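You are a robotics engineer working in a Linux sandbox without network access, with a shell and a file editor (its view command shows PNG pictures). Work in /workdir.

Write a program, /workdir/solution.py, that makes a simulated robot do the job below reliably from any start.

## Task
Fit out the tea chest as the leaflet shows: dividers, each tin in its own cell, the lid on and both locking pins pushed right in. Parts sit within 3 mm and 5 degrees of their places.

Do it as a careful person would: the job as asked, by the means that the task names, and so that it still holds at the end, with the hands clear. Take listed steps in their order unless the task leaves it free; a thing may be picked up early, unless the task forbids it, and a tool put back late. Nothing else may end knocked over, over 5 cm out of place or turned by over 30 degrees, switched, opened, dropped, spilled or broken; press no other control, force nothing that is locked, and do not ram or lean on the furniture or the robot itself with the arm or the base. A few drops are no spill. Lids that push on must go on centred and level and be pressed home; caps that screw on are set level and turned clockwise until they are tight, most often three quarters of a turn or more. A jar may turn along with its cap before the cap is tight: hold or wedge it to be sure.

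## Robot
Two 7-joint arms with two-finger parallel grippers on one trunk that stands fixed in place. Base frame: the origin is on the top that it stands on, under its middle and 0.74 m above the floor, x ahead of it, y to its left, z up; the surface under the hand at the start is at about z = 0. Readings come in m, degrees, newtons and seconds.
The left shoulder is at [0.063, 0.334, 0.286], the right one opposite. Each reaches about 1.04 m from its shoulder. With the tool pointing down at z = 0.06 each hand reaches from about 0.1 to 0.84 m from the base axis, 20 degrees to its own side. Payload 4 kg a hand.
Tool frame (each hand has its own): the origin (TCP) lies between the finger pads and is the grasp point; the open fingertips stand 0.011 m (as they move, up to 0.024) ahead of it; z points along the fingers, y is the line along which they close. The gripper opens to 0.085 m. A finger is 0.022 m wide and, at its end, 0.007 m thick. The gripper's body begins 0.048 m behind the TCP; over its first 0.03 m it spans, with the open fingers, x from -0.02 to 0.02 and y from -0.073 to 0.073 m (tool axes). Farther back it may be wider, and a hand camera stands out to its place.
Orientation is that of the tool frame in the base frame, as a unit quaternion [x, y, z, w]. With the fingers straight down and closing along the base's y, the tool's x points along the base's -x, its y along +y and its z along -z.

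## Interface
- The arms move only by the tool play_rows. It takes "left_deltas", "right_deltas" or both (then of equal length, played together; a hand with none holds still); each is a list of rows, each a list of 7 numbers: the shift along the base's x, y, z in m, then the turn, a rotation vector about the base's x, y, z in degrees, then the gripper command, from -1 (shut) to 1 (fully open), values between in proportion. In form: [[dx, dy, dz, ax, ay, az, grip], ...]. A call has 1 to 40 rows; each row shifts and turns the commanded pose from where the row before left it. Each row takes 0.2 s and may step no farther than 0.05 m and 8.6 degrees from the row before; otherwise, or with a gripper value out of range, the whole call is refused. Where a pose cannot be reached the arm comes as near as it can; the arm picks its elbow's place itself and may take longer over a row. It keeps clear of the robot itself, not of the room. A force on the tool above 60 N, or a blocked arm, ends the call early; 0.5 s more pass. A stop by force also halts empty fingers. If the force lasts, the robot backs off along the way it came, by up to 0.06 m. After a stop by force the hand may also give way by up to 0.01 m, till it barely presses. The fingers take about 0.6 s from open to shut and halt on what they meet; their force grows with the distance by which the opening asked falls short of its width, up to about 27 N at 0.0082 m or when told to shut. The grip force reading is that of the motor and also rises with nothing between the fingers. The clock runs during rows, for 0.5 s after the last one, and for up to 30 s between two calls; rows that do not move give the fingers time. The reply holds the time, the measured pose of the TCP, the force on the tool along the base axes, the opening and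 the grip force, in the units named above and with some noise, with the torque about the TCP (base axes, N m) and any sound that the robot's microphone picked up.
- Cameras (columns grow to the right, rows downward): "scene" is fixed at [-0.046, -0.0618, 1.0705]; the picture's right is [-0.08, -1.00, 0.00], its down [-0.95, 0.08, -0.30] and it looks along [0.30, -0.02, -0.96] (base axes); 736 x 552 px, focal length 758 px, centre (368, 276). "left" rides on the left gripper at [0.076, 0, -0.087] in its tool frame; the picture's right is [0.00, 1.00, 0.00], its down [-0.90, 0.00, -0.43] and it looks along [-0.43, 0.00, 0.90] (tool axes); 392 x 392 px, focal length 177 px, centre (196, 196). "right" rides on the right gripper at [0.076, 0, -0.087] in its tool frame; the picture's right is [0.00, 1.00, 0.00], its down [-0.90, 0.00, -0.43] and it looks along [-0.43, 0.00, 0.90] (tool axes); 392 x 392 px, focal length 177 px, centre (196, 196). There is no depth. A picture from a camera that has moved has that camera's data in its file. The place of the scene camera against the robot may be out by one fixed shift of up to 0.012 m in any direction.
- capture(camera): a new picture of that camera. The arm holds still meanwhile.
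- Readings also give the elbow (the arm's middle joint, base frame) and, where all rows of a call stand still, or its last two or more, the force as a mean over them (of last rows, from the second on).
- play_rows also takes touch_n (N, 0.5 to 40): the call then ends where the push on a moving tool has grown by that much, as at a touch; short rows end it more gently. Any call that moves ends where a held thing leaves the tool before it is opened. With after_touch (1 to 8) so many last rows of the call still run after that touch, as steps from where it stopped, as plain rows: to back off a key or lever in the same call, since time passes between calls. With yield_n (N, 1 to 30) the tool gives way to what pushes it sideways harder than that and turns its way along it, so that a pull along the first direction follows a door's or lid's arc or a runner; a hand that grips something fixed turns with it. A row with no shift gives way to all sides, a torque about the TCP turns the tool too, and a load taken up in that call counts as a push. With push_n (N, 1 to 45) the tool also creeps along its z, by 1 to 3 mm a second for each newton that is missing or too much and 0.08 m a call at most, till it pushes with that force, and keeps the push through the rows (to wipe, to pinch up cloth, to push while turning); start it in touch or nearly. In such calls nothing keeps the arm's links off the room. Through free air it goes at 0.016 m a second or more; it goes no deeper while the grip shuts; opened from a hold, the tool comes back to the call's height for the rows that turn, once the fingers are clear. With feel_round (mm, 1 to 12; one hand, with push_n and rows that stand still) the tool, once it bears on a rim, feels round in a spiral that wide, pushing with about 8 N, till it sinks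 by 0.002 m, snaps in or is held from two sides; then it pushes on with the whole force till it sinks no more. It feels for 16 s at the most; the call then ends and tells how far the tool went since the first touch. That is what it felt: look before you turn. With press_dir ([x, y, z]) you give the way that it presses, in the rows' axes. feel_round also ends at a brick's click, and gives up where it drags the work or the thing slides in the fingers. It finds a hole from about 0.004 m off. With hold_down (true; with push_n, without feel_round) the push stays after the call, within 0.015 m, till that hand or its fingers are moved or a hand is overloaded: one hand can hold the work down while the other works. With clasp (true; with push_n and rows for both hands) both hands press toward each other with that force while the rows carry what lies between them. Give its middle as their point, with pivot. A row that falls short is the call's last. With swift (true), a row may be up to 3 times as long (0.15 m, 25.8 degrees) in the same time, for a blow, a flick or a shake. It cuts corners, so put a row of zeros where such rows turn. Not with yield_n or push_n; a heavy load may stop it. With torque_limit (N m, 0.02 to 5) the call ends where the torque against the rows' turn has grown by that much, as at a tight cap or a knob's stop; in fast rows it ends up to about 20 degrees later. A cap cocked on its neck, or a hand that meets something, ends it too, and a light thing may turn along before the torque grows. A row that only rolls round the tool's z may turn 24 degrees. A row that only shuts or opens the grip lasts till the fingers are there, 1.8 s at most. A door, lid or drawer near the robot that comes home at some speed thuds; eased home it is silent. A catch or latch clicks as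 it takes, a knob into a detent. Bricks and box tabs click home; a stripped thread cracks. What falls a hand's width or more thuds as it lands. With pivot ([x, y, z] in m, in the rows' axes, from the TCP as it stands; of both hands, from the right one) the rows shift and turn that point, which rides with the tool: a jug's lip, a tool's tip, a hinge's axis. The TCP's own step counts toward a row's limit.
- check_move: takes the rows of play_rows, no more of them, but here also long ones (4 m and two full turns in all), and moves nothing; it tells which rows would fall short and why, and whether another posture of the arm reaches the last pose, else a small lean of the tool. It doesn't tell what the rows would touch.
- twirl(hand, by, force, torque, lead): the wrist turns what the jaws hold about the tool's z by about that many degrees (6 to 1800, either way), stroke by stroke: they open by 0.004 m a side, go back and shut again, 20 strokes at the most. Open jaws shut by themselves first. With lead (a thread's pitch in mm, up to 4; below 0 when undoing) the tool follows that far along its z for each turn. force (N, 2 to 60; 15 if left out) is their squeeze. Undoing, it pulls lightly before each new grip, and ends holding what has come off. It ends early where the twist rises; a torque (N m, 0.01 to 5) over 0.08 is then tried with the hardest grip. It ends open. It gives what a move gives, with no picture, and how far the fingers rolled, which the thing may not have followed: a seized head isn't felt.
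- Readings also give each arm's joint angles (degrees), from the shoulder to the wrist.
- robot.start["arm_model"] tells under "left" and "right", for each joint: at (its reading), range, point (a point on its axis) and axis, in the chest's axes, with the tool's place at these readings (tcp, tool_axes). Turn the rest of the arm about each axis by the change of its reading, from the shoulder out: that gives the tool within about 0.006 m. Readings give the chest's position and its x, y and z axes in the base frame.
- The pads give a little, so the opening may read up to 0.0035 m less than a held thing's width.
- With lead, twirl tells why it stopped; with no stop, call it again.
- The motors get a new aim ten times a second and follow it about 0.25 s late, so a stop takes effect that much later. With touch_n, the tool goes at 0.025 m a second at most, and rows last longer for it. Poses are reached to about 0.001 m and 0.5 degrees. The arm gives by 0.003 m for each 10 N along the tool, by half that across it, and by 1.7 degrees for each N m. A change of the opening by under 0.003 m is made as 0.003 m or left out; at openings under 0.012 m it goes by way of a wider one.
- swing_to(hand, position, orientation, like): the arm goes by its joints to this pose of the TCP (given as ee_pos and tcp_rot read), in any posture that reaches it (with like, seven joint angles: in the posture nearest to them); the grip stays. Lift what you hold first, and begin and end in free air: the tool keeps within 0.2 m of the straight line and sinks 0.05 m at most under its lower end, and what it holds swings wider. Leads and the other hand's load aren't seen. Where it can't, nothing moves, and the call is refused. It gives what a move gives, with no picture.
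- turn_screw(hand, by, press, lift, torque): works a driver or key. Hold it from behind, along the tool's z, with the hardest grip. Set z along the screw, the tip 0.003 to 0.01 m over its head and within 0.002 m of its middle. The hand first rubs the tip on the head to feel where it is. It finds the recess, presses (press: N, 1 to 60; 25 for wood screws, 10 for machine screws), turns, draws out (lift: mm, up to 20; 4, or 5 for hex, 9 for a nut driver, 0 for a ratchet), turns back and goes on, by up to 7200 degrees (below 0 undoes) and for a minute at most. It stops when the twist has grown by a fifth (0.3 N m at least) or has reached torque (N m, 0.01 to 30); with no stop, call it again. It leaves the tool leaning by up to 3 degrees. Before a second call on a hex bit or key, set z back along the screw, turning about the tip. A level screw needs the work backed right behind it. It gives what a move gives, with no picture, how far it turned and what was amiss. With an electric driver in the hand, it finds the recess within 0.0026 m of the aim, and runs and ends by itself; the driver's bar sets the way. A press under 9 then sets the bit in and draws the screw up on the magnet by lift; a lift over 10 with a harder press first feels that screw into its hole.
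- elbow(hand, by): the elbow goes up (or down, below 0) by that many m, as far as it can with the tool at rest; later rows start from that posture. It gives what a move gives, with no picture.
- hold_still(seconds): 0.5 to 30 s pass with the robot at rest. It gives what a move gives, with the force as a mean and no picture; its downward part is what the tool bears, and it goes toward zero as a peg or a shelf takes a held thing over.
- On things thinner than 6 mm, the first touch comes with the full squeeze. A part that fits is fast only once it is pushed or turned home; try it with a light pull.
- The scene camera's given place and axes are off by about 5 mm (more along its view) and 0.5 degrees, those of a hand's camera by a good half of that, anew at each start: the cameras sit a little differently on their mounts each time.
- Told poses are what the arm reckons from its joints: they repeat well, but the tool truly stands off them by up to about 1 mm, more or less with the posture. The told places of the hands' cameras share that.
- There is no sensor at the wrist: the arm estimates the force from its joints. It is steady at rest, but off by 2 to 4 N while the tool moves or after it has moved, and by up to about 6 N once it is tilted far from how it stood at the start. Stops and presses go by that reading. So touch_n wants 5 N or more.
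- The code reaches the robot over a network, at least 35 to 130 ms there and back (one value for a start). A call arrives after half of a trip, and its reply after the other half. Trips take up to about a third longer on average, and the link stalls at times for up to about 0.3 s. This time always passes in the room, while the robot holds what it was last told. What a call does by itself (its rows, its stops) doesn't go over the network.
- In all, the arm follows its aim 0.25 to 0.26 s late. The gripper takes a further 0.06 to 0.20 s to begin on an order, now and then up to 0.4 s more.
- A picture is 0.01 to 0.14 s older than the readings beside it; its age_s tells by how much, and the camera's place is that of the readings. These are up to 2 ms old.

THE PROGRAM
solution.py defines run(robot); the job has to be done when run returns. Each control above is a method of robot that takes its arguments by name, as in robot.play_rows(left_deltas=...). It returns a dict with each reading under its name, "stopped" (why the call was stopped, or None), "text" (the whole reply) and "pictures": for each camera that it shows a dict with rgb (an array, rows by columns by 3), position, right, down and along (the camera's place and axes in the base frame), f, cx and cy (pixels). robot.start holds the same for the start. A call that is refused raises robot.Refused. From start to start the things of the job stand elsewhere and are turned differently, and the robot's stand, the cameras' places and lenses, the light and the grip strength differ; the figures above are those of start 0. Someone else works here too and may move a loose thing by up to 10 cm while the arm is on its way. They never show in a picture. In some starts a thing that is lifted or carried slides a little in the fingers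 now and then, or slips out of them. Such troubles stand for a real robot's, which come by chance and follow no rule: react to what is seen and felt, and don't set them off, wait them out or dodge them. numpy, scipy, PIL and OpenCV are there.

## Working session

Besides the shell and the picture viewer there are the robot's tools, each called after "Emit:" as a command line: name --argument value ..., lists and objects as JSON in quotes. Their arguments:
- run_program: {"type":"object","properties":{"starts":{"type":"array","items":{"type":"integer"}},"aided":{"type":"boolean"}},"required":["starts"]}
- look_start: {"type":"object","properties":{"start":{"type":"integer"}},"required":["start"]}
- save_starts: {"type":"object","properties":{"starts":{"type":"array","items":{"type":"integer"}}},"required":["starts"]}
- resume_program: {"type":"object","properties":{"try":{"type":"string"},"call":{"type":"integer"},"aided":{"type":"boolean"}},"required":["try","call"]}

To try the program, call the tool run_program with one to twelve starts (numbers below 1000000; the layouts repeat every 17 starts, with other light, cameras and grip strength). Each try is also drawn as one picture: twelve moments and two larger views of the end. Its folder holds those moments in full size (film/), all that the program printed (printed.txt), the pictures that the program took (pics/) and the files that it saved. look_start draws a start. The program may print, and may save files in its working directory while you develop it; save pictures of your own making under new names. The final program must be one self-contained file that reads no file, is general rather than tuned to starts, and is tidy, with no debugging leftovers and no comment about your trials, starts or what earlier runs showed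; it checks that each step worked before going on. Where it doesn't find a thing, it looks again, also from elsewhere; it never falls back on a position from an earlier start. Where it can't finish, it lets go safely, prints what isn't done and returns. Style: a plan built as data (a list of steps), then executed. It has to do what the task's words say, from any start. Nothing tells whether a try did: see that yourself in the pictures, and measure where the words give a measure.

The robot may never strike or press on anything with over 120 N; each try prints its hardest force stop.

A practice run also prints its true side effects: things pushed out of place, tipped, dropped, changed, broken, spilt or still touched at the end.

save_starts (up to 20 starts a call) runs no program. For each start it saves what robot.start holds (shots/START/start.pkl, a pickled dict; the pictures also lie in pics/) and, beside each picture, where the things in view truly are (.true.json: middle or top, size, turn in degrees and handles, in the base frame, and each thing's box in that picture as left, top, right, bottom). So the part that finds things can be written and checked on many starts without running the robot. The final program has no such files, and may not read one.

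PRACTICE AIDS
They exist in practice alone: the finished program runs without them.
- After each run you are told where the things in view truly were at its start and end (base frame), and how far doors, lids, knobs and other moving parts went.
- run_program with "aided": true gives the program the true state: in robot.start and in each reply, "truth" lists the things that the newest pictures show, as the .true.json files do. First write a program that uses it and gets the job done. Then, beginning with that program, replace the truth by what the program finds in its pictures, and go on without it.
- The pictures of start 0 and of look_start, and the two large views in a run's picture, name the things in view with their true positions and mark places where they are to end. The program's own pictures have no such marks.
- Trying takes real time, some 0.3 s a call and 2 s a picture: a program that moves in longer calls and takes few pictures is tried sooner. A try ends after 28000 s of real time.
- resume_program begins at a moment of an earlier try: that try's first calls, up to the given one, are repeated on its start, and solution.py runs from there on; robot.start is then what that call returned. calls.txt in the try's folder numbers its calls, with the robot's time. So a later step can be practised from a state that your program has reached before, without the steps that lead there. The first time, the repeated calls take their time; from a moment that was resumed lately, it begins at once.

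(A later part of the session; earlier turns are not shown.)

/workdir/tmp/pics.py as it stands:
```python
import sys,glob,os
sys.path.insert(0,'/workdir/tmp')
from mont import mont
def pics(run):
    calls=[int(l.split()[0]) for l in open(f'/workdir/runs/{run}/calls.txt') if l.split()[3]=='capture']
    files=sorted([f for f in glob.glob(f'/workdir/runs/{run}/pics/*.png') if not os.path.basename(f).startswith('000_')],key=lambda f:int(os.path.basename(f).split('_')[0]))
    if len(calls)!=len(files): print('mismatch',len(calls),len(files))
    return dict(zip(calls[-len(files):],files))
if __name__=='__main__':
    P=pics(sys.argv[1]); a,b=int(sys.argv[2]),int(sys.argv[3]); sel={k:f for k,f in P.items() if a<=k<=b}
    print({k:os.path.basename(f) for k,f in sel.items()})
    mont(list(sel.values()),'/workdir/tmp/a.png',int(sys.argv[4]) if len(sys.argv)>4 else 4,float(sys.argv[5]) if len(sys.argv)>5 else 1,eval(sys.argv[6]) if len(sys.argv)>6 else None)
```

```bash
cd /workdir && cat src/i_choose.py src/d1_shapes.py
```

```text
# ---------------------------------------------------------------- choosing arm, grip and goal

# A target at home is in the chest's frame. With an onward move, the target is where the other hand takes over.
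Move = namedtuple("Move", "cost arm grip opening target home drop onward", defaults=(0.0, None))
Option = namedtuple("Option", "cost q size", defaults=(np.inf, None, 0.0))
APPROACH = 0.04
LET_GO = 10 * MM
SELF_CLEARANCE = 9 * MM
MEETING_POINTS = ((0.3, 0, 0.18), (0.36, 0, 0.22))


def to_cruise(T, balls, least=0.0):
    return raised(T, max(least, CRUISE - lowest(T, balls)))


def load_balls(part, held):
    """A part that is held at a pose, as balls in the tool frame."""
    return np.c_[apply(held, part.shape.hull[:, :3]), part.shape.hull[:, 3]]


def with_load(part, held, gap):
    return np.vstack([hand_balls(gap), load_balls(part, held)])


def pick_track(part, T, grip, opening):
    """Tool poses for a part at T: over it, just short of it, at it, and with it lifted."""
    grasp = T @ grip.T
    near = grasp @ pose(-APPROACH * EZ)
    return np.array([to_cruise(near, hand_balls(opening)), near, grasp,
                     to_cruise(grasp, with_load(part, inv(grip.T), grip.width), 0.06)])


def backing(T):
    """A tool pose and the one to which the hand backs away from it."""
    return T @ pose(np.outer([0, -0.06], EZ))


def way_out(part, target, home):
    return target[:3, :3] @ part.kind.way_out if home else EZ


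def place_track(part, held, width, target, home):
    """Tool poses with a part in the hand: over its target, ready for the last stroke, and there."""
    goal = target @ inv(held)
    ready = pose(way_out(part, target, home) * part.kind.stroke) @ goal
    return np.array([to_cruise(ready, with_load(part, held, width)), ready, goal])


def rough_grips(part):
    """Grips from above that suit a part's outline as it lies, whatever its faces. They serve to move it aside."""
    surface = apply(part.T, part.shape.edges.points)
    reach = np.abs(part.shape.hull[:, 0]).max()
    grips = []
    for along, yaw, lean in product((0, -0.6, 0.6) if reach > 0.04 else (0,), range(0, 180, 15), (0, 20, -20, 40, -40)):
        centre, closing = apply(part.T, part.shape.middle + along * reach * EX), turn(EZ, yaw) @ EY
        approach = leaning(closing, lean)
        x, y, z = np.array([np.cross(closing, approach), closing, approach]) @ (surface - centre).T / MM
        y, z = y[np.abs(x) < 11], z[np.abs(x) < 11]
        if len(y) and np.ptp(y) < 70:
            tip = centre / MM + closing * (y.min() + y.max()) / 2 + approach * min(z.max(), 8)
            for grip in pinches(tip, closing, approach, np.ptp(y), np.ptp(y) / 25 + abs(along), True, np.ptp(y) - 3):
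                short = surface[:, 2].min() - lowest(grip.T, hand_balls(grip.width))
                grips.append(grip._replace(T=inv(part.T) @ raised(grip.T, max(0, short))))
    return grips


def meeting_poses(giver, first, second):
    """Poses of a part in the air between the arms at which each of two grips leans toward its own arm."""
    sides = [(0, giver.side, 1), (0, -giver.side, 1)]
    R = Rotation.align_vectors(sides, [-first.T[:3, 2], -second.T[:3, 2]])[0].as_matrix()
    return [pose(point, turn(EZ, yaw) @ R) for point in MEETING_POINTS for yaw in (0, 30, -30)]


class Chooser:
    """Weighs the ways of taking one part as it lies now. Grips that have failed count against it."""

    def __init__(self, bench, part, failed=()):
        self.bench, self.part, self.failed = bench, part, failed
        self.walls = {arm: bench.walls(arm, parked=True) for arm in bench.arms}
        self.picks = {}

    @staticmethod
    def follow(arm, track, gap, walls):
        """How awkward a track is for an arm, and the posture to begin it in."""
        q, cost = arm.postures(track[None], walls)
        room = room_for(track, hand_balls(gap), walls + arm.column).min() if np.isfinite(cost[0]) else 0
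        return Option(cost[0] + max(0, 0.02 - room) / 0.006, q[0]) if room > SELF_CLEARANCE else Option()

    def picking(self, arm, grip):
        """The option of taking the part so; its size is the opening to come with."""
        key = arm, grip.T.tobytes()
        if key not in self.picks:
            option, grasp = self.weigh_pick(arm, grip), self.part.T @ grip.T
            again = [apart(grasp, tried) for used, tried in self.failed if used is arm]
            penalty = sum(1.8 if length < 0.008 and angle < 10 else 0.4 for length, angle in again)
            self.picks[key] = option._replace(cost=option.cost + penalty)
        return self.picks[key]

    def weigh_pick(self, arm, grip):
        part = self.part
        floor = min(MAT_TOP + MM, lowest(part.T, part.shape.hull) - 2.5 * MM if grip.by_feel else np.inf)
        if lowest(part.T @ grip.T, hand_balls(grip.width)) < floor:
            return Option()
        others = self.bench.things(*[other for other in self.bench.parts if other.name == part.name])
        things = others + part.boxes + self.bench.fixtures
        options = [Option()]
        for i, extra in enumerate(part.kind.openings):
            opening = min(grip.width + extra, FULL_GAP)
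            track = pick_track(part, part.T, grip, opening)
            coming = room_for(track[2] @ pose(np.outer([0, -0.012, -0.025, -0.04], EZ)), hand_balls(opening), things)
            going = room_for(raised(track[2], np.array([0.015, 0.035])), hand_balls(grip.width), others)
            room = min(coming.min(), going.min() + 3 * MM)
            if room > 2 * MM:
                cost, q, _ = self.follow(arm, track, opening, self.walls[arm])
                options.append(Option(cost + 0.3 * i + max(0, 7 * MM - room) / (3 * MM), q, opening))
                if room > 7 * MM:
                    break
        return min(options, key=lambda option: option.cost)

    def placing(self, arm, grip, target, home):
        """The option of setting the part down so; its size is how far above the goal the fingers have room to open."""
        part = self.part
        target = self.bench.chest.T @ target if home else target
        track = place_track(part, inv(grip.T), grip.width, target, home)
        if not home and not grip.by_feel and lowest(track[2], hand_balls(grip.width)) < MAT_TOP + MM:
            return Option()
        cost, q, _ = self.follow(arm, track, grip.width + LET_GO, self.walls[arm])
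        if np.isfinite(cost):
            things = self.bench.things(part)
            for drop in np.arange(0, 23 if home and part.kind is TEA_TIN else 1, 2) * MM:
                poses = pose(np.outer(drop + np.array([0, 0.012, 0.03]), way_out(part, target, home))) @ track[2]
                if all(room_for(poses, hand_balls(gap), things).min() > MM for gap in (grip.width + LET_GO, grip.width)):
                    return Option(cost + (drop > 0) + drop / (6 * MM), q, drop)
        return Option()

    def lean_costs(self, grips, targets, home):
        """What it costs that the fingers lean: for each grip as it is taken, and at each target."""
        tools = np.array([grip.T for grip in grips])
        taken = tilt(self.part.T @ tools)
        placed = tilt((self.bench.chest.T @ targets if home else targets)[None] @ tools[:, None])
        return (np.where(taken > 78, np.inf, [grip.cost for grip in grips] + (taken / 40) ** 2 + taken / 100),
                np.where(placed > (35 if home else 78), np.inf, (placed / (20 if home else 45)) ** 2 + placed / 100))

    def best(self, grips, targets, costs, home):
        """The cheapest move to any of the targets, or None."""
        if not (len(grips) and len(targets)):
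            return None
        taken, placed = self.lean_costs(grips, targets, home)
        bounds, best = taken[:, None] + placed + costs, None
        for i, j in zip(*np.unravel_index(np.argsort(bounds, None)[:np.isfinite(bounds).sum()], bounds.shape)):
            if best and bounds[i, j] + (0.8 if home else 2.0) > best.cost:
                break
            for arm in self.bench.arms:
                pick = self.picking(arm, grips[i])
                place = self.placing(arm, grips[i], targets[j], home) if np.isfinite(pick.cost) else Option()
                if np.isfinite(place.cost):
                    cost = bounds[i, j] + pick.cost + place.cost + 0.4 * arm.effort(place.q, pick.q)
                    if not best or cost < best.cost:
                        best = Move(cost, arm, grips[i], pick.size, targets[j], home, place.size)
        return best

    # ---- by way of the table

    def spare_spots(self):
        """Free flat spots that both arms reach well, the best first."""
        bench, part = self.bench, self.part
        room = least_distance(bench.things(part) + bench.fixtures + bench.backdrop + MAST, bench.flat + 0.02 * EZ)
        room -= np.abs(part.shape.hull[:, :2]).max()
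        reach = np.array([np.linalg.norm((bench.flat - arm.chain.shoulder)[:, :2], axis=1) for arm in bench.arms])
        scores = 3 + 15 * np.minimum(room, 0.05) - 3 * np.abs(np.clip(reach, 0.34, 0.65) - reach).sum(0)
        return peaks(bench.flat, np.where((room > 0.012) & (bench.flat[:, 0] > 0.05), scores, 0), 0.08, 6)

    def aside(self, grips, rests, most=np.inf):
        """The cheapest move to a spare spot, counting how hard it would be to take the part from there."""
        places = [pose(spot, turn(EZ, yaw)) @ rest
                  for spot in self.spare_spots() for yaw in range(0, 360, 45) for rest in rests]
        return self.best(grips, np.array(places), np.minimum([self.regrip_cost(T) for T in places], most), False)

    def regrip_cost(self, T):
        """The cost of taking the part from a pose, by a grip from which it can then be set upright."""
        part = copy(self.part)
        part.believe(T)
        later = Chooser(self.bench, part)
        grips = sorted(part.kind.grips, key=lambda grip: grip.cost)
        tools = np.array([grip.T for grip in grips])
        worst = np.maximum(tilt(T @ tools), tilt(tools))
        return min(later.picking(arm, grips[i]).cost for i in np.flatnonzero(worst < worst.min() + 1)[:2]
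                   for arm in self.bench.arms)

    def upright_aside(self):
        return self.aside(self.part.kind.grips, self.part.shape.rests[:1])

    def lying_aside(self):
        shape = self.part.shape
        lying = [rest @ way for rest in shape.rests if abs(rest[2, 2]) < 0.01 for way in shape.symmetries]
        return self.aside(self.part.kind.grips, lying) if self.part.kind is TEA_TIN else None

    def roughly_aside(self):
        part = self.part
        as_it_lies = pose(R=part.T[:3, :3])
        return self.aside(rough_grips(part), [raised(as_it_lies, -lowest(as_it_lies, part.shape.hull))], 3)

    # ---- by way of the other hand

    def by_handover(self, targets):
        """The cheapest way for one hand to take the part and offer it to the other, which fits it. Or None."""
        kind, moves = self.part.kind, []
        taken = self.lean_costs(kind.passing_grips, targets, True)[0]
        placed = self.lean_costs(kind.grips, targets, True)[1]
        for giver in self.bench.arms:
            taker, firsts, seconds = self.bench.other(giver), [], []
            for i in np.flatnonzero(np.isfinite(taken)):
                pick = self.picking(giver, kind.passing_grips[i])
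                firsts.append(Move(taken[i] + pick.cost, giver, kind.passing_grips[i], pick.size, None, False))
            for i, j in np.argwhere(np.isfinite(placed)):
                grip = kind.grips[i]
                cost = grip.cost + placed[i, j] + self.placing(taker, grip, targets[j], True).cost
                seconds.append(Move(cost, taker, grip, grip.width + kind.openings[0], targets[j], True))
            for first, second in product(*(sorted(some, key=lambda move: move.cost)[:4] for some in (firsts, seconds))):
                if np.isfinite(first.cost + second.cost):
                    moves += [first._replace(cost=self.meeting_cost(first, second, T), target=T, onward=second)
                              for T in meeting_poses(giver, first.grip, second.grip)]
        return min((move for move in moves if np.isfinite(move.cost)), key=lambda move: move.cost, default=None)

    def meeting_cost(self, first, second, T):
        giving = self.follow(first.arm, backing(T @ first.grip.T), first.opening, self.walls[first.arm])
        if not np.isfinite(giving.cost):
            return np.inf
        walls = self.bench.furniture + MAST + first.arm.body(giving.q, first.opening)
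        taking = self.follow(second.arm, pick_track(self.part, T, second.grip, second.opening)[:3], second.opening, walls)
        return first.cost + giving.cost + taking.cost + second.cost

    def choose(self):
        """Straight into the chest if that is sound; else by a change of grip. None if no grip reaches it."""
        kind = self.part.kind
        targets = self.part.place @ kind.shape.symmetries
        ways = [(0, lambda: self.best(kind.grips, targets, 0, True)),
                (3, lambda: self.by_handover(targets) if kind.passing_grips else self.upright_aside()),
                (7, self.lying_aside), (9, self.roughly_aside)]
        best, least = None, np.inf
        for detour, way in ways:
            move = way() if least > detour + 4.5 else None
            if move and move.cost + detour < least:
                best, least = move, move.cost + detour
        return best


# ---------------------------------------------------------------- what the parts look like

Colour = namedtuple("Colour", "hue spread saturation value")
COLOURS = {
    "red": Colour(2, 12, (0.3, 2), (0.25, 9)), "orange": Colour(21, 8, (0.58, 2), (0.4, 9)),
    "yellow": Colour(48, 8, (0.58, 2), (0.3, 9)), "green": Colour(113, 19, (0.24, 2), (0.15, 9)),
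    "blue": Colour(221, 16, (0.33, 2), (0.25, 9)), "purple": Colour(270, 22, (0.2, 2), (0.15, 9)),
    "pink": Colour(338, 14, (0.18, 0.52), (0.25, 9)), "black": Colour(0, 999, (-1, 0.4), (-1, 0.42)),
    "white": Colour(0, 999, (-1, 0.16), (0.42, 9)), "walnut": Colour(21, 12, (0.22, 2), (-1, 0.85)),
    "maple": Colour(39, 10, (0.17, 0.68), (0.3, 9)), "ivory": Colour(43, 18, (0.07, 0.34), (0.1, 9)),
    "brass": Colour(46, 9, (0.5, 2), (0.25, 9)), "mat": Colour(148, 17, (0.17, 2), (0.15, 9)),
}

Edges = namedtuple("Edges", "points tangents faces smooth lengths")
Shape = namedtuple("Shape", "edges solids hull core middle symmetries rests girth")
ALONG_X = pose(R=np.array([EY, EZ, EX]).T)
ALONG_Y = pose(R=np.array([EX, EZ, -EY]).T)


def rectangle(x, y, rounding=0.0):
    angles = np.radians([0, 30, 60, 90] if rounding else [0])
    corner = np.c_[np.cos(angles), np.sin(angles)] * rounding + (x - rounding, y - rounding)
    return np.vstack([corner, corner[::-1] * (-1, 1), -corner, corner[::-1] * (1, -1)])


def circle(radius):
    angles = np.radians(np.arange(0, 360, 20))
    return radius * np.c_[np.cos(angles), np.sin(angles)]


def mirrored(half):
    return np.vstack([half, np.array(half[::-1]) * (-1, 1)])


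def prism(outline, lo, hi, step, frame=np.eye(4), rims=(-1, 1), hollow=False):
    """Rows of samples along the edges of a prism, given in mm with an anticlockwise outline.

    A row holds the point, the tangent, the normals of the two faces that meet there, whether
    they meet smoothly (so that only a silhouette shows) and the length that the sample stands for.
    """
    corners = np.c_[outline, np.zeros(len(outline))]
    ends = np.roll(corners, -1, 0)
    sides = np.cross(unit(ends - corners), EZ) * (-1 if hollow else 1)
    lines = []
    for a, b, side, before in zip(corners, ends, sides, np.roll(sides, 1, 0)):
        lines.append((a + lo * EZ, a + hi * EZ, side, before, side @ before > 0.8))
        for rim in rims:
            z = (hi if rim > 0 else lo) * EZ
            lines.append((a + z, b + z, side, EZ if hollow else rim * EZ, False))
    rows, R = [], frame[:3, :3]
    for a, b, one, other, smooth in lines:
        length = np.linalg.norm(b - a)
        count = max(1, round(length / step))
        for t in (np.arange(count) + 0.5) / count:
            rows.append([*apply(frame, (a + t * (b - a)) * MM), *R @ unit(b - a), *R @ one, *R @ other,
                         smooth, length / count * MM])
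    return np.array(rows)


def make_shape(prisms, solids, symmetries, rests, girth, core=None):
    """Rests are the ways the shape may lie on the plane z = 0; girth is about half its width.

    The core is a region that nothing else can take up, even if the pose is a little off.
    """
    rows = np.vstack(prisms)
    rows = rows[np.random.default_rng(0).permutation(len(rows))]
    edges = Edges(rows[:, :3], rows[:, 3:6], rows[:, 6:12].reshape(-1, 2, 3), rows[:, 12] > 0, rows[:, 13])
    lying = [pose(-EZ * (edges.points @ R[2]).min(), R) for R in rests]
    core = skin([Box(solids[0].T, np.maximum(solids[0].half - 4.5 * MM, MM / 10))] if core is None else core, 3 * MM)
    return Shape(edges, solids, skin(solids, 12 * MM), core[:, :3], edges.points.mean(0), pose(R=symmetries),
                 np.array(lying), girth * MM)


def patch(half_length, lines, normal):
    """Points with their normal, on lines along x that pass through the given (y, z)."""
    return np.array([[x * MM, y * MM, z * MM, *normal] for y, z in lines
                     for x in np.linspace(-half_length, half_length, 12)])


LEVEL, HALF_TURN = np.eye(3), turn(EZ, 180)
CHEST_RIM, CHEST_FLOOR, LID_SEAT, LID_HEIGHT, KNOB_TOP = 56.5, 10, 40, 41.5, 69
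LID_HALF = np.array([78.5, 93.5])
HOLE_HEIGHT = 8.6
TIN_HALF = np.array([23.5, 18.5, 31.5])
PIN_HEAD, PIN_SHANK, PIN_RADIUS, PIN_OVER_CRADLE = 15, 12, 6, 2.9


def make_chest():
    quarter = np.array([(65, 24.5), (68, 24.5), (68, 30.5), (65, 30.5), (65, 80),
                        (25.5, 80), (25.5, 83), (19.5, 83), (19.5, 80)])
    half = mirrored(quarter)
    walls = [block((sx * x0, sy * y0, 0), (sx * x, sy * y, z))
             for x, y, z in ((72, 87, CHEST_RIM), (78.5, 93.5, 38))
             for sx, sy, x0, y0 in ((1, 1, 68, -y), (-1, 1, 68, -y), (1, 1, -x, 83), (1, -1, -x, 83))]
    prisms = [prism(rectangle(78.5, 93.5), 0, 38, 8), prism(rectangle(72, 87), 38, CHEST_RIM, 6, rims=[1]),
              prism(np.vstack([half, -half]), CHEST_RIM - 6, CHEST_RIM, 7, rims=[1], hollow=True)]
    return make_shape(prisms, walls + [block((-72, -87, 0), (72, 87, CHEST_FLOOR))], [LEVEL, HALF_TURN], [LEVEL], 60)


def make_divider(half_length, slot, slots_up):
    foot = [(half_length - 1.5, -20), (half_length, -13), (half_length, 20)]
    if slots_up:
        half = foot + [(slot + 5.6, 20), (slot + 3, 15), (slot + 3, 0), (slot - 3, 0), (slot - 3, 20)]
    else:
        half = [(slot - 4.5, -20), (slot - 2.7, -15), (slot - 2.7, 0), (slot + 2.7, 0), (slot + 2.7, -15),
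                (slot + 4.5, -20)] + foot
    return make_shape([prism(mirrored(half), -2.3, 2.3, 6, ALONG_Y)],
                      [block((-half_length, -2.3, -20), (half_length, 2.3, 20))], [LEVEL, HALF_TURN],
                      [LEVEL, turn(EX, 90), turn(EX, 45), turn(EX, -45)], 12, [block((-12, -0.1, -15), (12, 0.1, 15))])


CHEST = make_chest()
LONG_DIVIDER = make_divider(82, 27.5, True)
SHORT_DIVIDER = make_divider(67, 22.5, False)
LONG_SLOTS, SHORT_SLOTS = (np.array([(x, 0, up * z) for x in (slot, -slot) for z in range(4, 17, 3)]) * MM
                           for slot, up in ((27.5, 1), (22.5, -1)))
TIN = make_shape([prism(rectangle(23, 18.2, 5.3), -29.8, 31.2, 5)], [block(-TIN_HALF, TIN_HALF)],
                 [LEVEL, HALF_TURN], [LEVEL] + [turn(axis, a) for axis in (EX, EY) for a in (90, 22, -22, 48, -48)], 15)
TIN_PRINTED = np.vstack([patch(13, [(y, 31) for y in (-2, 0, 2)], EZ)]
                        + [patch(14, [(18.2 * s, z) for z in (-26, -24, -18, -16)], s * EY) for s in (1, -1)])
TIN_PLAIN = np.vstack([patch(13, [(y, -30) for y in (-2, 0, 2)], -EZ), patch(13, [(-11, 31), (11, 31)], EZ)]
                      + [patch(14, [(18.2 * s, z) for z in (26, 24, 18, 16)], s * EY) for s in (1, -1)])
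LID = make_shape([prism(rectangle(*LID_HALF), 0, LID_HEIGHT, 7), prism(circle(13), 56, 65, 5, rims=[])],
                 [block((*-LID_HALF, 0), (*LID_HALF, LID_HEIGHT)), block((-12, -12, LID_HEIGHT), (12, 12, KNOB_TOP))],
                 [LEVEL, HALF_TURN], [LEVEL], 60, [block((-72, -87, LID_HEIGHT - 3), (72, 87, LID_HEIGHT - 2))])
SHUT_CHEST = make_shape([prism(rectangle(*LID_HALF), 0, LID_SEAT + LID_HEIGHT, 7)],
                        [block((*-LID_HALF, 0), (*LID_HALF, LID_SEAT + LID_HEIGHT))], [LEVEL, HALF_TURN], [LEVEL], 60)
PIN = make_shape([prism(circle(PIN_RADIUS), 0, PIN_HEAD, 2.5, ALONG_X),
                  prism(circle(3), 2.5 - PIN_SHANK, 0, 2.5, ALONG_X, rims=[]),
                  prism(circle(1), -PIN_SHANK, 0.5 - PIN_SHANK, 2.5, ALONG_X, rims=[-1])],
                 [block((0, -4.5, -4.5), (PIN_HEAD, 4.5, 4.5)), block((-PIN_SHANK, -0.5, -0.5), (0, 0.5, 0.5))],
                 [turn(EX, roll) for roll in range(-30, 31, 5)], [LEVEL], 5)
```

```bash
cd /workdir && cat src/d2_vision.py; cat tmp/off.py; cat tmp/p1.py
```

```text
# ---------------------------------------------------------------- fitting shapes to pictures

Evidence = namedtuple("Evidence", "owner by_part by_camera outline offset strength length")
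Found = namedtuple("Found", "T support seen")
LOOSE = np.array([0.02, 0.02, 0.02, 0.3, 0.3, 0.3])
ON_ITS_SIDE = np.array([0.02, 0.02, 0.02, 1e-3, 0.05, 0.3])
IN_ITS_HOLE = np.array([0.01, 4e-4, 2e-4, 1e-3, 0.05, 0.02])
FLAT = np.array([0.02, 0.02, 1e-4, 2e-4, 2e-4, 0.3])
ONE_VIEW = np.array([0.02, 0.02, 0.02, 2e-3, 2e-3, 0.03])
SEARCH = ((14, 400), (11, 120), (8, 50), (6, 24), (4, 12), (3, 8), (2, 8), (1.5, 8))
POLISH = ((4, 8), (3, 8), (2, 8), (1.5, 8), (1.5, 8))
TAPS = np.linspace(-1.5, 1.5, 19)
FAR = 9.0
SWELL = 0.6
SURE = 0.3


def band(values, lo, hi, softness):
    return np.clip(np.minimum(values - lo, hi - values) / softness + 0.5, 0, 1)


def lookup(image, uv, interpolation=cv2.INTER_LINEAR):
    """An image's values at any array of pixel positions."""
    flat = uv.reshape(-1, 2).astype(np.float32)
    padded = np.vstack([flat, np.zeros((1024 - len(flat) % 1024, 2), np.float32)]).reshape(-1, 1024, 2)
    values = cv2.remap(image, padded, None, interpolation, borderMode=cv2.BORDER_REPLICATE)
    return values.reshape(-1, *image.shape[2:])[:len(flat)].reshape(uv.shape[:-1] + image.shape[2:])


def told_pose(picture):
    axes = np.array([picture[key] for key in ("right", "down", "along")]).T
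    return pose(picture["position"], Rotation.from_matrix(axes).as_matrix())


class Camera:
    """A hand camera: how it truly sits against its told place, and its colour cast."""

    def __init__(self, mount):
        self.mount, self.correction = mount, np.eye(4)
        self.greys = []

    def balanced(self, rgb):
        """The picture scaled so that the bare table is about (1, 1, 1)."""
        pixels = cv2.blur(rgb, (3, 3))[::3, ::3].reshape(-1, 3).astype(np.float32)
        brightest = pixels.max(1)
        grey = pixels[(pixels.min(1) > 0.75 * brightest) & (brightest > 80) & (brightest < 250)]
        if len(grey) > len(pixels) / 8 or not self.greys:
            self.greys.append(np.median(grey if len(grey) else pixels, 0))
        return rgb.astype(np.float32) / np.median(self.greys, 0).astype(np.float32)


class View:
    """One picture, with the furniture and the parts of the robot that stood in its way."""

    def __init__(self, picture, camera, tool, gap, blockers):
        self.told, self.camera, self.tool, self.gap = told_pose(picture), camera, tool, gap
        self.blockers = blockers + moved(tool, finger_boxes(gap))
        self.f, self.centre = picture["f"], np.array([picture["cx"], picture["cy"]]) - 0.5
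        self.rgb = camera.balanced(np.asarray(picture["rgb"]))
        self.size = np.array(self.rgb.shape[1::-1])
        self.hsv = cv2.cvtColor(cv2.GaussianBlur(self.rgb, (0, 0), 0.8), cv2.COLOR_RGB2HSV)
        self.slopes, self.backdrop = {}, None

    @property
    def T(self):
        return self.told @ self.camera.correction

    def bearing(self, point):
        """The direction from a point to the camera."""
        return unit(self.T[:3, 3] - point)

    def pixels(self, local):
        return self.f * local[..., :2] / np.maximum(local[..., 2:], 1e-3) + self.centre

    def project(self, points):
        local = apply(inv(self.T), points)
        return self.pixels(local), local[..., 2]

    def likeness(self, colour):
        """How well each pixel suits a colour, from 0 to 1."""
        hue, spread, saturation, value = COLOURS[colour]
        h, s, v = cv2.split(self.hsv)
        return (band((h - hue + 180) % 360 - 180, -spread, spread, 6) * band(s, *saturation, 0.08)
                * band(v, *value, 0.12))

    def slope(self, blur):
        """The colour gradient's products xx, xy and yy, in units of the picture's grain."""
        if blur not in self.slopes:
            smooth = np.sqrt(self.rgb + 0.05)
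            smooth = cv2.GaussianBlur(cv2.medianBlur(smooth, 5) if blur > 1 else smooth, (0, 0), blur)
            gx, gy = (cv2.Sobel(smooth, -1, *order, ksize=1) for order in ((1, 0), (0, 1)))
            products = np.dstack([(gx * gx).sum(2), (gx * gy).sum(2), (gy * gy).sum(2)])
            self.slopes[blur] = products / np.median(products[..., 0] + products[..., 2])
        return self.slopes[blur]

    def draw_depths(self, depths, boxes):
        for box in moved(inv(self.T), boxes):
            half = box.half + box.radius * 0.9
            corners = apply(box.T, CORNERS * half)
            if corners[:, 2].max() < 0.02:
                continue
            uv = self.pixels(corners)
            (u0, v0), (u1, v1) = np.clip([uv.min(0), uv.max(0) + 2], 0, self.size).astype(int)
            u, v = ((np.arange(a, b) - c) / self.f for a, b, c in zip((u0, v0), (u1, v1), self.centre))
            enter, leave = np.float32(0), np.float32(np.inf)
            for axis, h in zip(box.T[:3, :3].T, half):
                ray = np.add.outer(np.float32(v * axis[1]), np.float32(u * axis[0] + axis[2])) + 1e-12
                a, b = np.float32(axis @ box.T[:3, 3] - h) / ray, np.float32(axis @ box.T[:3, 3] + h) / ray
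                enter, leave = np.maximum(enter, np.minimum(a, b)), np.minimum(leave, np.maximum(a, b))
            patch = depths[v0:v1, u0:u1]
            np.minimum(patch, enter, out=patch, where=(leave > enter) & (enter > 0))
        return depths

    def depths(self, boxes):
        """The depth of the nearest known thing at each pixel, with a small margin round each."""
        if self.backdrop is None:
            self.backdrop = self.draw_depths(np.full(self.size[::-1], FAR, np.float32), self.blockers)
            balls = linkage_balls(round(self.gap / MM))
            for (u, v), z, radius in zip(*self.project(apply(self.tool, balls[:, :3])), balls[:, 3]):
                if z > 0.03 and radius < 0.02:
                    cv2.circle(self.backdrop, (int(u), int(v)), int(self.f * radius / z), 0, -1)
        return cv2.erode(self.draw_depths(self.backdrop.copy(), boxes), np.ones((3, 3), np.uint8))

    def shows(self, uv, depth, depths):
        inside = (depth > 0.02) & (uv > 3).all(-1) & (uv < self.size - 4).all(-1)
        return inside & (lookup(depths, uv, cv2.INTER_NEAREST) > depth - 3 * MM)


class Sight:
    """A view made ready for finding one colour among known things."""

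    def __init__(self, view, colour, boxes):
        self.view, self.depths, self.likeness = view, view.depths(boxes), view.likeness(colour)
        self.layers = {}

    def layer(self, blur):
        if blur not in self.layers:
            self.layers[blur] = np.dstack([self.view.slope(blur), cv2.GaussianBlur(self.likeness, (0, 0), blur)])
        return self.layers[blur]

    def evidence(self, shape, poses, reach):
        """For each edge sample in sight, how far off the best picture edge lies within reach pixels."""
        view = self.view
        count = max(70, len(shape.edges.points) * 8 // max(8, len(poses)))
        points, tangents, faces, smooth, lengths = (column[:count] for column in shape.edges)
        relative = inv(view.T) @ poses
        eyes = inv(relative)[:, :3, 3]
        facing = np.einsum("hi,mki->hmk", eyes, faces) > np.einsum("mi,mki->mk", points, faces)
        outline = facing[..., 0] != facing[..., 1]
        owner, k = np.nonzero(outline | (facing[..., 0] & ~smooth))
        R = relative[owner, :3, :3]
        local = np.einsum("nij,nj->ni", R, points[k]) + relative[owner, :3, 3]
        uv = view.pixels(local)
        ok = view.shows(uv, local[:, 2], self.depths)
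        if len(shape.solids) > 1:
            ok &= ~hidden(points[k], eyes[owner], shape.solids)
        owner, k, R, local, uv = owner[ok], k[ok], R[ok], local[ok], uv[ok]

        across = np.cross(tangents[k], unit(eyes[owner] - points[k]))
        length = lengths[k] * np.linalg.norm(across, axis=1) * view.f / local[:, 2] * len(shape.edges.points) / len(points)
        across = unit(across) * np.where(np.einsum("ni,nki->n", across, faces[k]) < 0, -1, 1)[:, None]
        seen_across = np.einsum("nij,nj->ni", R, across)
        normal = unit(seen_across[:, :2])
        gain = view.f / (local[:, 2:] * np.linalg.norm(seen_across[:, :2], axis=1, keepdims=True) + 1e-9)
        return Evidence(owner, gain * np.c_[across, np.cross(points[k], across)],
                        -gain * np.c_[seen_across, np.cross(local, seen_across)], outline[owner, k],
                        *self.best_edge(uv, normal, outline[owner, k], reach), length)

    def best_edge(self, uv, normal, outline, reach):
        """Searches along each outward normal for an edge with the part's colour on its inner side."""
        span = max(reach, 3)
        taps = (TAPS * span).astype(np.float32)
        layer = self.layer(0.8 if reach < 5 else 1.3 if reach < 10 else 2.0)
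        xx, xy, yy, likeness = np.moveaxis(lookup(layer, uv[:, None] + taps[:, None] * normal[:, None]), -1, 0)
        nx, ny = normal.T[:, :, None].astype(np.float32)
        power = (nx * nx * xx + 2 * nx * ny * xy + ny * ny * yy)
        clean = np.maximum(0, 3 * power - 2 * (xx + yy))[:, 3:-3]
        inner, outer = likeness[:, :-6], likeness[:, 6:]
        suits = np.where(outline[:, None], inner * (1 - 0.55 * outer), 0.45 * np.minimum(inner, outer))
        peak = (power[:, 3:-3] >= power[:, 2:-4]) & (power[:, 3:-3] > power[:, 4:-2])
        response = peak * clean / (clean + 6) * (0.12 + 0.88 * suits)
        best = (response * np.exp(-0.5 * (taps[3:-3] / (0.7 * reach)) ** 2)).argmax(1)
        each = np.arange(len(uv))
        a, b, c = (np.sqrt(np.maximum(power[each, best + i], 0)) for i in (2, 3, 4))
        nudge = np.clip(0.5 * (a - c) / np.minimum(a - 2 * b + c, -1e-6), -0.5, 0.5)
        return taps[best + 3] + nudge * (taps[1] - taps[0]), response[each, best]


def trust(evidence, reach):
    return evidence.length * evidence.strength / (1 + (2.5 * evidence.offset / reach) ** 2) / reach ** 2


def fit(shape, poses, sights, stages=POLISH, freedom=LOOSE):
    """Draws each pose onto the edges in the pictures, and returns the best ones in order.

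    A stage is (reach in pixels, poses kept). Freedom tells how far a pose may stray, along and
    about the shape's own axes, or is the matrix of that prior. A seventh unknown is how far
    the lens makes outlines swell.
    """
    poses = np.array(poses).reshape(-1, 4, 4)
    strayed = np.zeros((len(poses), 7))
    prior = block_diag(np.diag(freedom ** -2.0) if freedom.ndim == 1 else freedom, SWELL ** -2)
    for reach, keep in stages:
        found = Evidence(*map(np.concatenate, zip(*[sight.evidence(shape, poses, reach) for sight in sights])))
        total = csr_matrix((np.ones(len(found.owner)), (found.owner, np.arange(len(found.owner)))),
                           (len(poses), len(found.owner)))
        J = np.c_[found.by_part, found.outline]
        weighted = J * trust(found, reach)[:, None]
        normal = (total @ (weighted[:, :, None] * J[:, None, :]).reshape(-1, 49)).reshape(-1, 7, 7) + prior
        step = np.linalg.solve(normal, (total @ (weighted * found.offset[:, None]) - strayed @ prior)[..., None])[..., 0]
        left = found.offset - np.einsum("ni,ni->n", J, step[found.owner])
        seen = total @ found.length
        support = total @ (found.length * found.strength * np.exp(-0.5 * (left / (0.3 * reach + 0.3)) ** 2))
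        support = support / (seen + 0.15 * seen.max() + 1e-9) * 1.15
        order = np.argsort(-support)[:keep]
        step[:, 6] = 0
        poses, strayed = (poses @ twist(step[:, :6]))[order], (strayed + step)[order]
    return [Found(*values) for values in zip(poses, support[order], seen[order])]


def weight(found):
    """The length of edge that speaks for a fit, less what would be matched by chance."""
    return (found.support - 0.15) * found.seen


def scattered(T, step, heights=(0,)):
    """Poses all round one. Parallel edges close together can hold a single fit in the wrong place."""
    shifts = step * np.array(list(product((0, -1, 1, -2, 2), (0, -1, 1, -2, 2), heights)))
    return pose(shifts) @ T


def calibrate(camera, shape, T, sights):
    """Corrects a camera's mount from views all round a level shape. Returns the shape's pose and the mean support.

    The shape is first fitted to each view alone, and the pose and mount then made to agree with those fits.
    """
    def seen(poses, reach):
        return [sight.evidence(shape, own[None], reach) for sight, own in zip(sights, poses)]

    def solve(J, offsets, weights):
        step = np.linalg.solve(J.T * weights @ J + prior, J.T * weights @ offsets - prior @ strayed)
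        return step, offsets - J @ step

    prior = np.diag(np.r_[FLAT, 0.003, 0.003, 0.007, [0.006] * 3] ** -2.0)
    strayed = np.r_[np.zeros(6), untwist(camera.correction)]
    alone = [fit(shape, scattered(T, 4 * MM, (0, -2, 2)), [sight], SEARCH[2:], ONE_VIEW)[0].T for sight in sights]
    for reach in (None, 3, 2, 2, 1.5, 1.5):
        poses = [T] * len(sights) if reach else alone
        each = seen(poses, reach or 2)
        found = Evidence(*map(np.concatenate, zip(*each)))
        J = np.c_[found.by_part, found.by_camera]
        offsets = found.offset - np.concatenate([e.by_part @ untwist(inv(own) @ T) for e, own in zip(each, poses)])
        weights = trust(found, reach or 2)
        step, left = solve(J, offsets, weights)
        for scale in () if reach else (4, 3, 2, 1, 1):
            step, left = solve(J, offsets, weights / (1 + (left / scale) ** 2))
        strayed += step
        T, camera.correction = T @ twist(step[:6]), camera.correction @ twist(step[6:])
    return T, found.length * found.strength @ np.exp(-0.5 * (left / 0.75) ** 2) / found.length.sum()


def votes(sights, maps, points, radius):
    """How much each point looks like the middle of a patch of that radius in all of the maps."""
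    total, count = np.zeros(len(points)), np.zeros(len(points))
    for sight, image in zip(sights, maps):
        view, table = sight.view, cv2.integral(image)
        uv, depth = view.project(points)
        ok = view.shows(uv, depth - radius, sight.depths)
        means = []
        for scale in (1, 3):
            half = (scale * radius * view.f / depth[ok])[:, None]
            (u0, v0), (u1, v1) = (np.clip(uv[ok] + 1 + s * half + (s > 0), 0, view.size).astype(int).T for s in (-1, 1))
            means.append((table[v1, u1] - table[v0, u1] - table[v1, u0] + table[v0, u0]) / ((u1 - u0) * (v1 - v0)))
        weight = np.minimum(1, 0.3 / depth[ok]) ** 2
        total[ok] += weight * np.sqrt(np.maximum(0, means[0] - 0.8 * means[1]))
        count[ok] += weight
    return total / (count + 0.4)


def dark_print(sight):
    """Where dark print stands on a pale ground: all that tells a white thing from the table."""
    grey = cv2.GaussianBlur(sight.view.rgb.mean(2), (0, 0), 0.7)
    ground = cv2.morphologyEx(grey, cv2.MORPH_CLOSE, np.ones((9, 9)))
    pale = cv2.erode(cv2.morphologyEx(sight.likeness, cv2.MORPH_CLOSE, np.ones((3, 3))), np.ones((7, 7)))
    dark = cv2.morphologyEx(cv2.blur(1 - grey / (ground + 0.02), (3, 3)), cv2.MORPH_OPEN, np.ones((3, 3)))
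    unexplained = cv2.erode(sight.depths, np.ones((9, 9))) >= FAR
    return unexplained * pale * np.clip(14 * dark - 0.5, 0, 1)


def lettering(T, sights):
    """How much more print shows where a tin at this pose has print than where it is plain."""
    means = []
    for patches in (TIN_PRINTED, TIN_PLAIN):
        points, normals = apply(T, patches[:, :3]), patches[:, 3:] @ T[:3, :3].T
        total, count = 0.0, 3.0
        for sight in sights:
            uv, depth = sight.view.project(points)
            facing = np.einsum("ni,ni->n", normals, sight.view.bearing(points))
            weight = sight.view.shows(uv, depth, sight.depths) * np.clip(facing - 0.25, 0, 1) * (0.2 / depth) ** 2
            xx, _, yy = lookup(sight.view.slope(0.8), uv).T
            total, count = total + weight @ ((xx + yy) / (xx + yy + 12)), count + weight.sum()
        means.append(total / count)
    return means[0] - means[1]


def notches(slots, T, sights):
    """How much less wood shows in a divider's slots than where they would be if it lay the other way up."""
    total, count = 0.0, 0.3
    for sight in sights:
        uv, depth = sight.view.project(apply(T, np.array([slots, slots * (1, 1, -1)])))
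        facing = abs(T[:3, 1] @ sight.view.bearing(T[:3, 3]))
        weight = sight.view.shows(uv, depth, sight.depths).all(0) * facing * (0.2 / depth[0]) ** 2
        gap, wood = lookup(sight.likeness, uv)
        total, count = total + weight @ (wood - gap), count + weight.sum()
    return total / count


def peaks(points, scores, spacing, count):
    chosen, scores = [], scores.copy()
    while len(chosen) < count and scores.max() > 0.08:
        chosen.append(points[scores.argmax()])
        scores[np.linalg.norm((points - chosen[-1])[:, :2], axis=1) < spacing] = 0
    return chosen


def guesses(shape, point, ground):
    """Poses of a shape lying in any way with its middle over a point, and level all round it."""
    poses = pose(R=[turn(EZ, yaw) for yaw in range(0, 180, 18)])[:, None] @ shape.rests
    poses[..., :2, 3] += point[:2] - apply(poses, shape.middle)[..., :2]
    ring = pose(np.array([turn(EZ, angle) @ EX * min(0.7 * shape.girth, 0.025) for angle in range(0, 360, 60)]))
    return raised(np.vstack([*poses, *(ring[:, None] @ poses[:, 0])]), ground + 5 * MM)


def settled(shape, T, slack):
    """The pose set square if it lies on a face to within slack degrees, and lifted out of the table."""
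    up = T[2, :3]
    face = np.eye(3)[np.abs(up).argmax()] * np.sign(up[np.abs(up).argmax()])
    if up @ face > np.cos(np.radians(slack)):
        T = T @ pose(shape.middle) @ twist([0, 0, 0, *np.cross(face, up)]) @ pose(-shape.middle)
    return raised(T, max(0, -lowest(T, shape.hull)))


def filled(shape, T, sights):
    """The share of a pose's inside that shows the colour sought."""
    box = shape.solids[0]
    points = apply(T @ box.T, np.random.default_rng(0).uniform(-0.95, 0.95, (150, 3)) * box.half)
    shares = []
    for sight in sights:
        uv, depth = sight.view.project(points)
        shares.append(lookup(sight.likeness, uv[sight.view.shows(uv, depth, sight.depths)]))
    shares = np.concatenate(shares)
    return shares.sum() / (len(shares) + 10)


def colour_share(colour, points, normal, views):
    """The share of some points on a flat face that shows a colour, over the views that face it."""
    shares = [lookup(view.likeness(colour), view.project(points)[0]).mean()
              for view in views if view.bearing(points[0]) @ normal > 0.3]
    return np.mean(shares) if shares else 0.0
from vlib import *
import os
from PIL import Image
from pics import pics
_s=open('/workdir/tmp/dev.py').read()
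exec(_s[_s.index('def RESTORE'):_s.index('def _chest')])
def key_of(name): return 'chest lid' if name=='lid' else 'locking pin' if name.endswith(' pin') else ' '.join(name.split()[1:]) if 'divider' in name else name.split()[0]+' tea tin'
class Run:
    def __init__(s,run):
        s.name=run; s.dir=f'/workdir/runs/{run}'; f=open(s.dir+'/log.pkl','rb'); s.L=[]; s.ref=[]
        while True:
            try: e=pickle.load(f)
            except (EOFError,pickle.UnpicklingError): break
            if 'refused' in e[2]: s.ref.append((len(s.L)-1,e))
            else: s.L.append(e)
        s.P=pics(run); s.snaps=sorted(int(os.path.basename(p)[4:8]) for p in glob.glob(s.dir+'/snap*.pkl'))
        s.caps=[n for n,e in enumerate(s.L) if e[0]=='capture']
    def readings(s,n):
        while 'left_ee_pos' not in s.L[n][2]: n-=1
        return {k:v for k,v in s.L[n][2].items() if k.startswith(HANDS)}
    def snap(s,n): return pickle.load(open(s.dir+'/snap%04d.pkl'%max([k for k in s.snaps if k<=n] or s.snaps[:1]),'rb'))
    def bench(s,n):
        S=s.snap(n); b=RESTORE(None,S); b.current=b.parts[S['index']]; b.arms[0].readings.update(s.readings(n)); return b
    def view(s,b,n):
        b.arms[0].readings.update(s.readings(n)); h=s.L[n][1]['camera']; arm=b.arms[HANDS.index(h)]
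        pic=dict(s.L[n][2]['pictures'][h],rgb=np.array(Image.open(s.P[n]).convert('RGB')))
        class R:
            def capture(_,camera): return {'pictures':{camera:pic}}
        old,b.robot=b.robot,R(); v=b.capture(arm); b.robot=old; v.n,v.hand,v.raw=n,h,pic['rgb']; return v
    def truth(s,n,name=None):
        T=s.L[n][2].get('truth',[]); return [t for t in T if name is None or t['name']==key_of(name)]
    def between(s,a,b): return [n for n in s.caps if a<=n<=b]
def pin_pose(t): return pose(t['centre'],turn(EZ,t['yaw']))@pose((-.0015,0,0))
def crop(v,items,point,half=32,sc=4,raw=False):
    im=draw(v,items,sc); uv,_=v.project(point); u,w=(np.clip(uv,half,392-half)*sc).astype(int)
    return im[w-half*sc:w+half*sc,u-half*sc:u+half*sc]
from vlib import *
import json
CAL=pickle.load(open('/workdir/tmp/cal.pkl','rb'))
class Fake:
    class Refused(Exception): pass
def world(s,sign=1):
    r=Fake(); r.start=pickle.load(open(f'/workdir/shots/{s}/start.pkl','rb')); b=Bench(r); T={}
    for c in ['scene','left','right']:
        for t in json.load(open(f'/workdir/shots/{s}/pics/000_{c}.true.json'))['things']: T[(t['name'],tuple(t['centre']))]=t
    L=list(T.values()); div=np.mean([t['centre'] for t in L if 'divider' in t['name']],0)
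    cx=min((.2336,.2836,.3336),key=lambda x:abs(x-div[0])); cy=min(np.arange(-.175,.13,.05),key=lambda y:abs(y-div[1]-.236))
    o=pose((cx,cy,0)); b.chest.believe(o); b.furniture,b.area=moved(o,FURNITURE),WORK_AREA+o[:2,3]; b.backdrop=b.furniture+moved(o,OUT_OF_BOUNDS)
    run=[r for r in RUNS if r.endswith(f'start{s}')]
    for p in b.parts:
        key={'long':'long divider','short':'short divider'}.get(p.name.split()[1] if ' ' in p.name else '',None) or ('chest lid' if p.name=='lid' else 'locking pin' if p.name.endswith(' pin') else p.colour+' tea tin')
        t=[t for t in L if t['name']==key]
        if not t: continue
        t=t[0]; L.remove(t); c=np.array(t['centre']); R=turn(EZ,t['yaw'])
        if p.name=='lid': p.believe(pose([*c[:2],.009],R@turn(EZ,90)))
        elif p.kind is TEA_TIN and t['tilt']:
            if t['tilt']==90: P=pose(c,R@(turn(EX,90*sign) if c[2]<.021 else turn(EZ,90)@turn(EY,90*sign)))
            else: P=pose(c,R@turn(EX,t['tilt']*sign))
            if run and t['tilt']!=90: P=CAL[run[0],p.colour]; P=P if P[2,2]>0 else P@pose(R=turn(EX,180))
            p.believe(P)
        else: p.believe(pose(c,R))
    b.fixtures=[x for p in b.parts if p.boxes for x in moved(p.T,p.kind.holder)]
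    g=grid(*b.area,.02); mats=[block((-125,110,-9),(125,430,9)),block((-125,-420,-9),(160,-120,9))]
    g=g[g[:,0]<cx+.14]; d=least_distance(moved(o,[Box(m.T,m.half+[0,0,1]) for m in mats]),g); b.flat=np.r_[g[d>.048],g[d<-.048]+.009*EZ]; b.flat=b.flat[least_distance(b.things(),b.flat)>.01]
    for a in b.arms: a.readings[a.name+'_joint angles']=a.parked
    return b
if __name__=='__main__':
  for s in (map(int,sys.argv[2:]) if sys.argv[2:] else range(17)):
    b=world(s,int(sys.argv[1])); out=[]; t0=time.time()
    for p in b.parts:
        if not p.boxes: out.append(p.name+'?'); continue
        txt=p.colour[:3]+':'
        for k in range(4):
            m=Chooser(b,p).choose()
            if not m: txt+='FAIL'; break
            Q=b.chest.T@m.target if m.home else m.target
            txt+=f"{m.arm.name[0].upper()}{tilt(p.T@m.grip.T):.0f}/{tilt(Q@m.grip.T):.0f}"+(f"d{m.drop*1000:.0f}" if m.drop else '')+(f"({m.cost:.0f})" if m.cost>4.5 else '')+('' if m.home else '>')
            if m.home: break
            p.believe(Q)
        p.believe(b.chest.T@p.place,b.chest); out.append(txt)
    print(s,f'{time.time()-t0:.0f}s',' '.join(out),flush=True)
```

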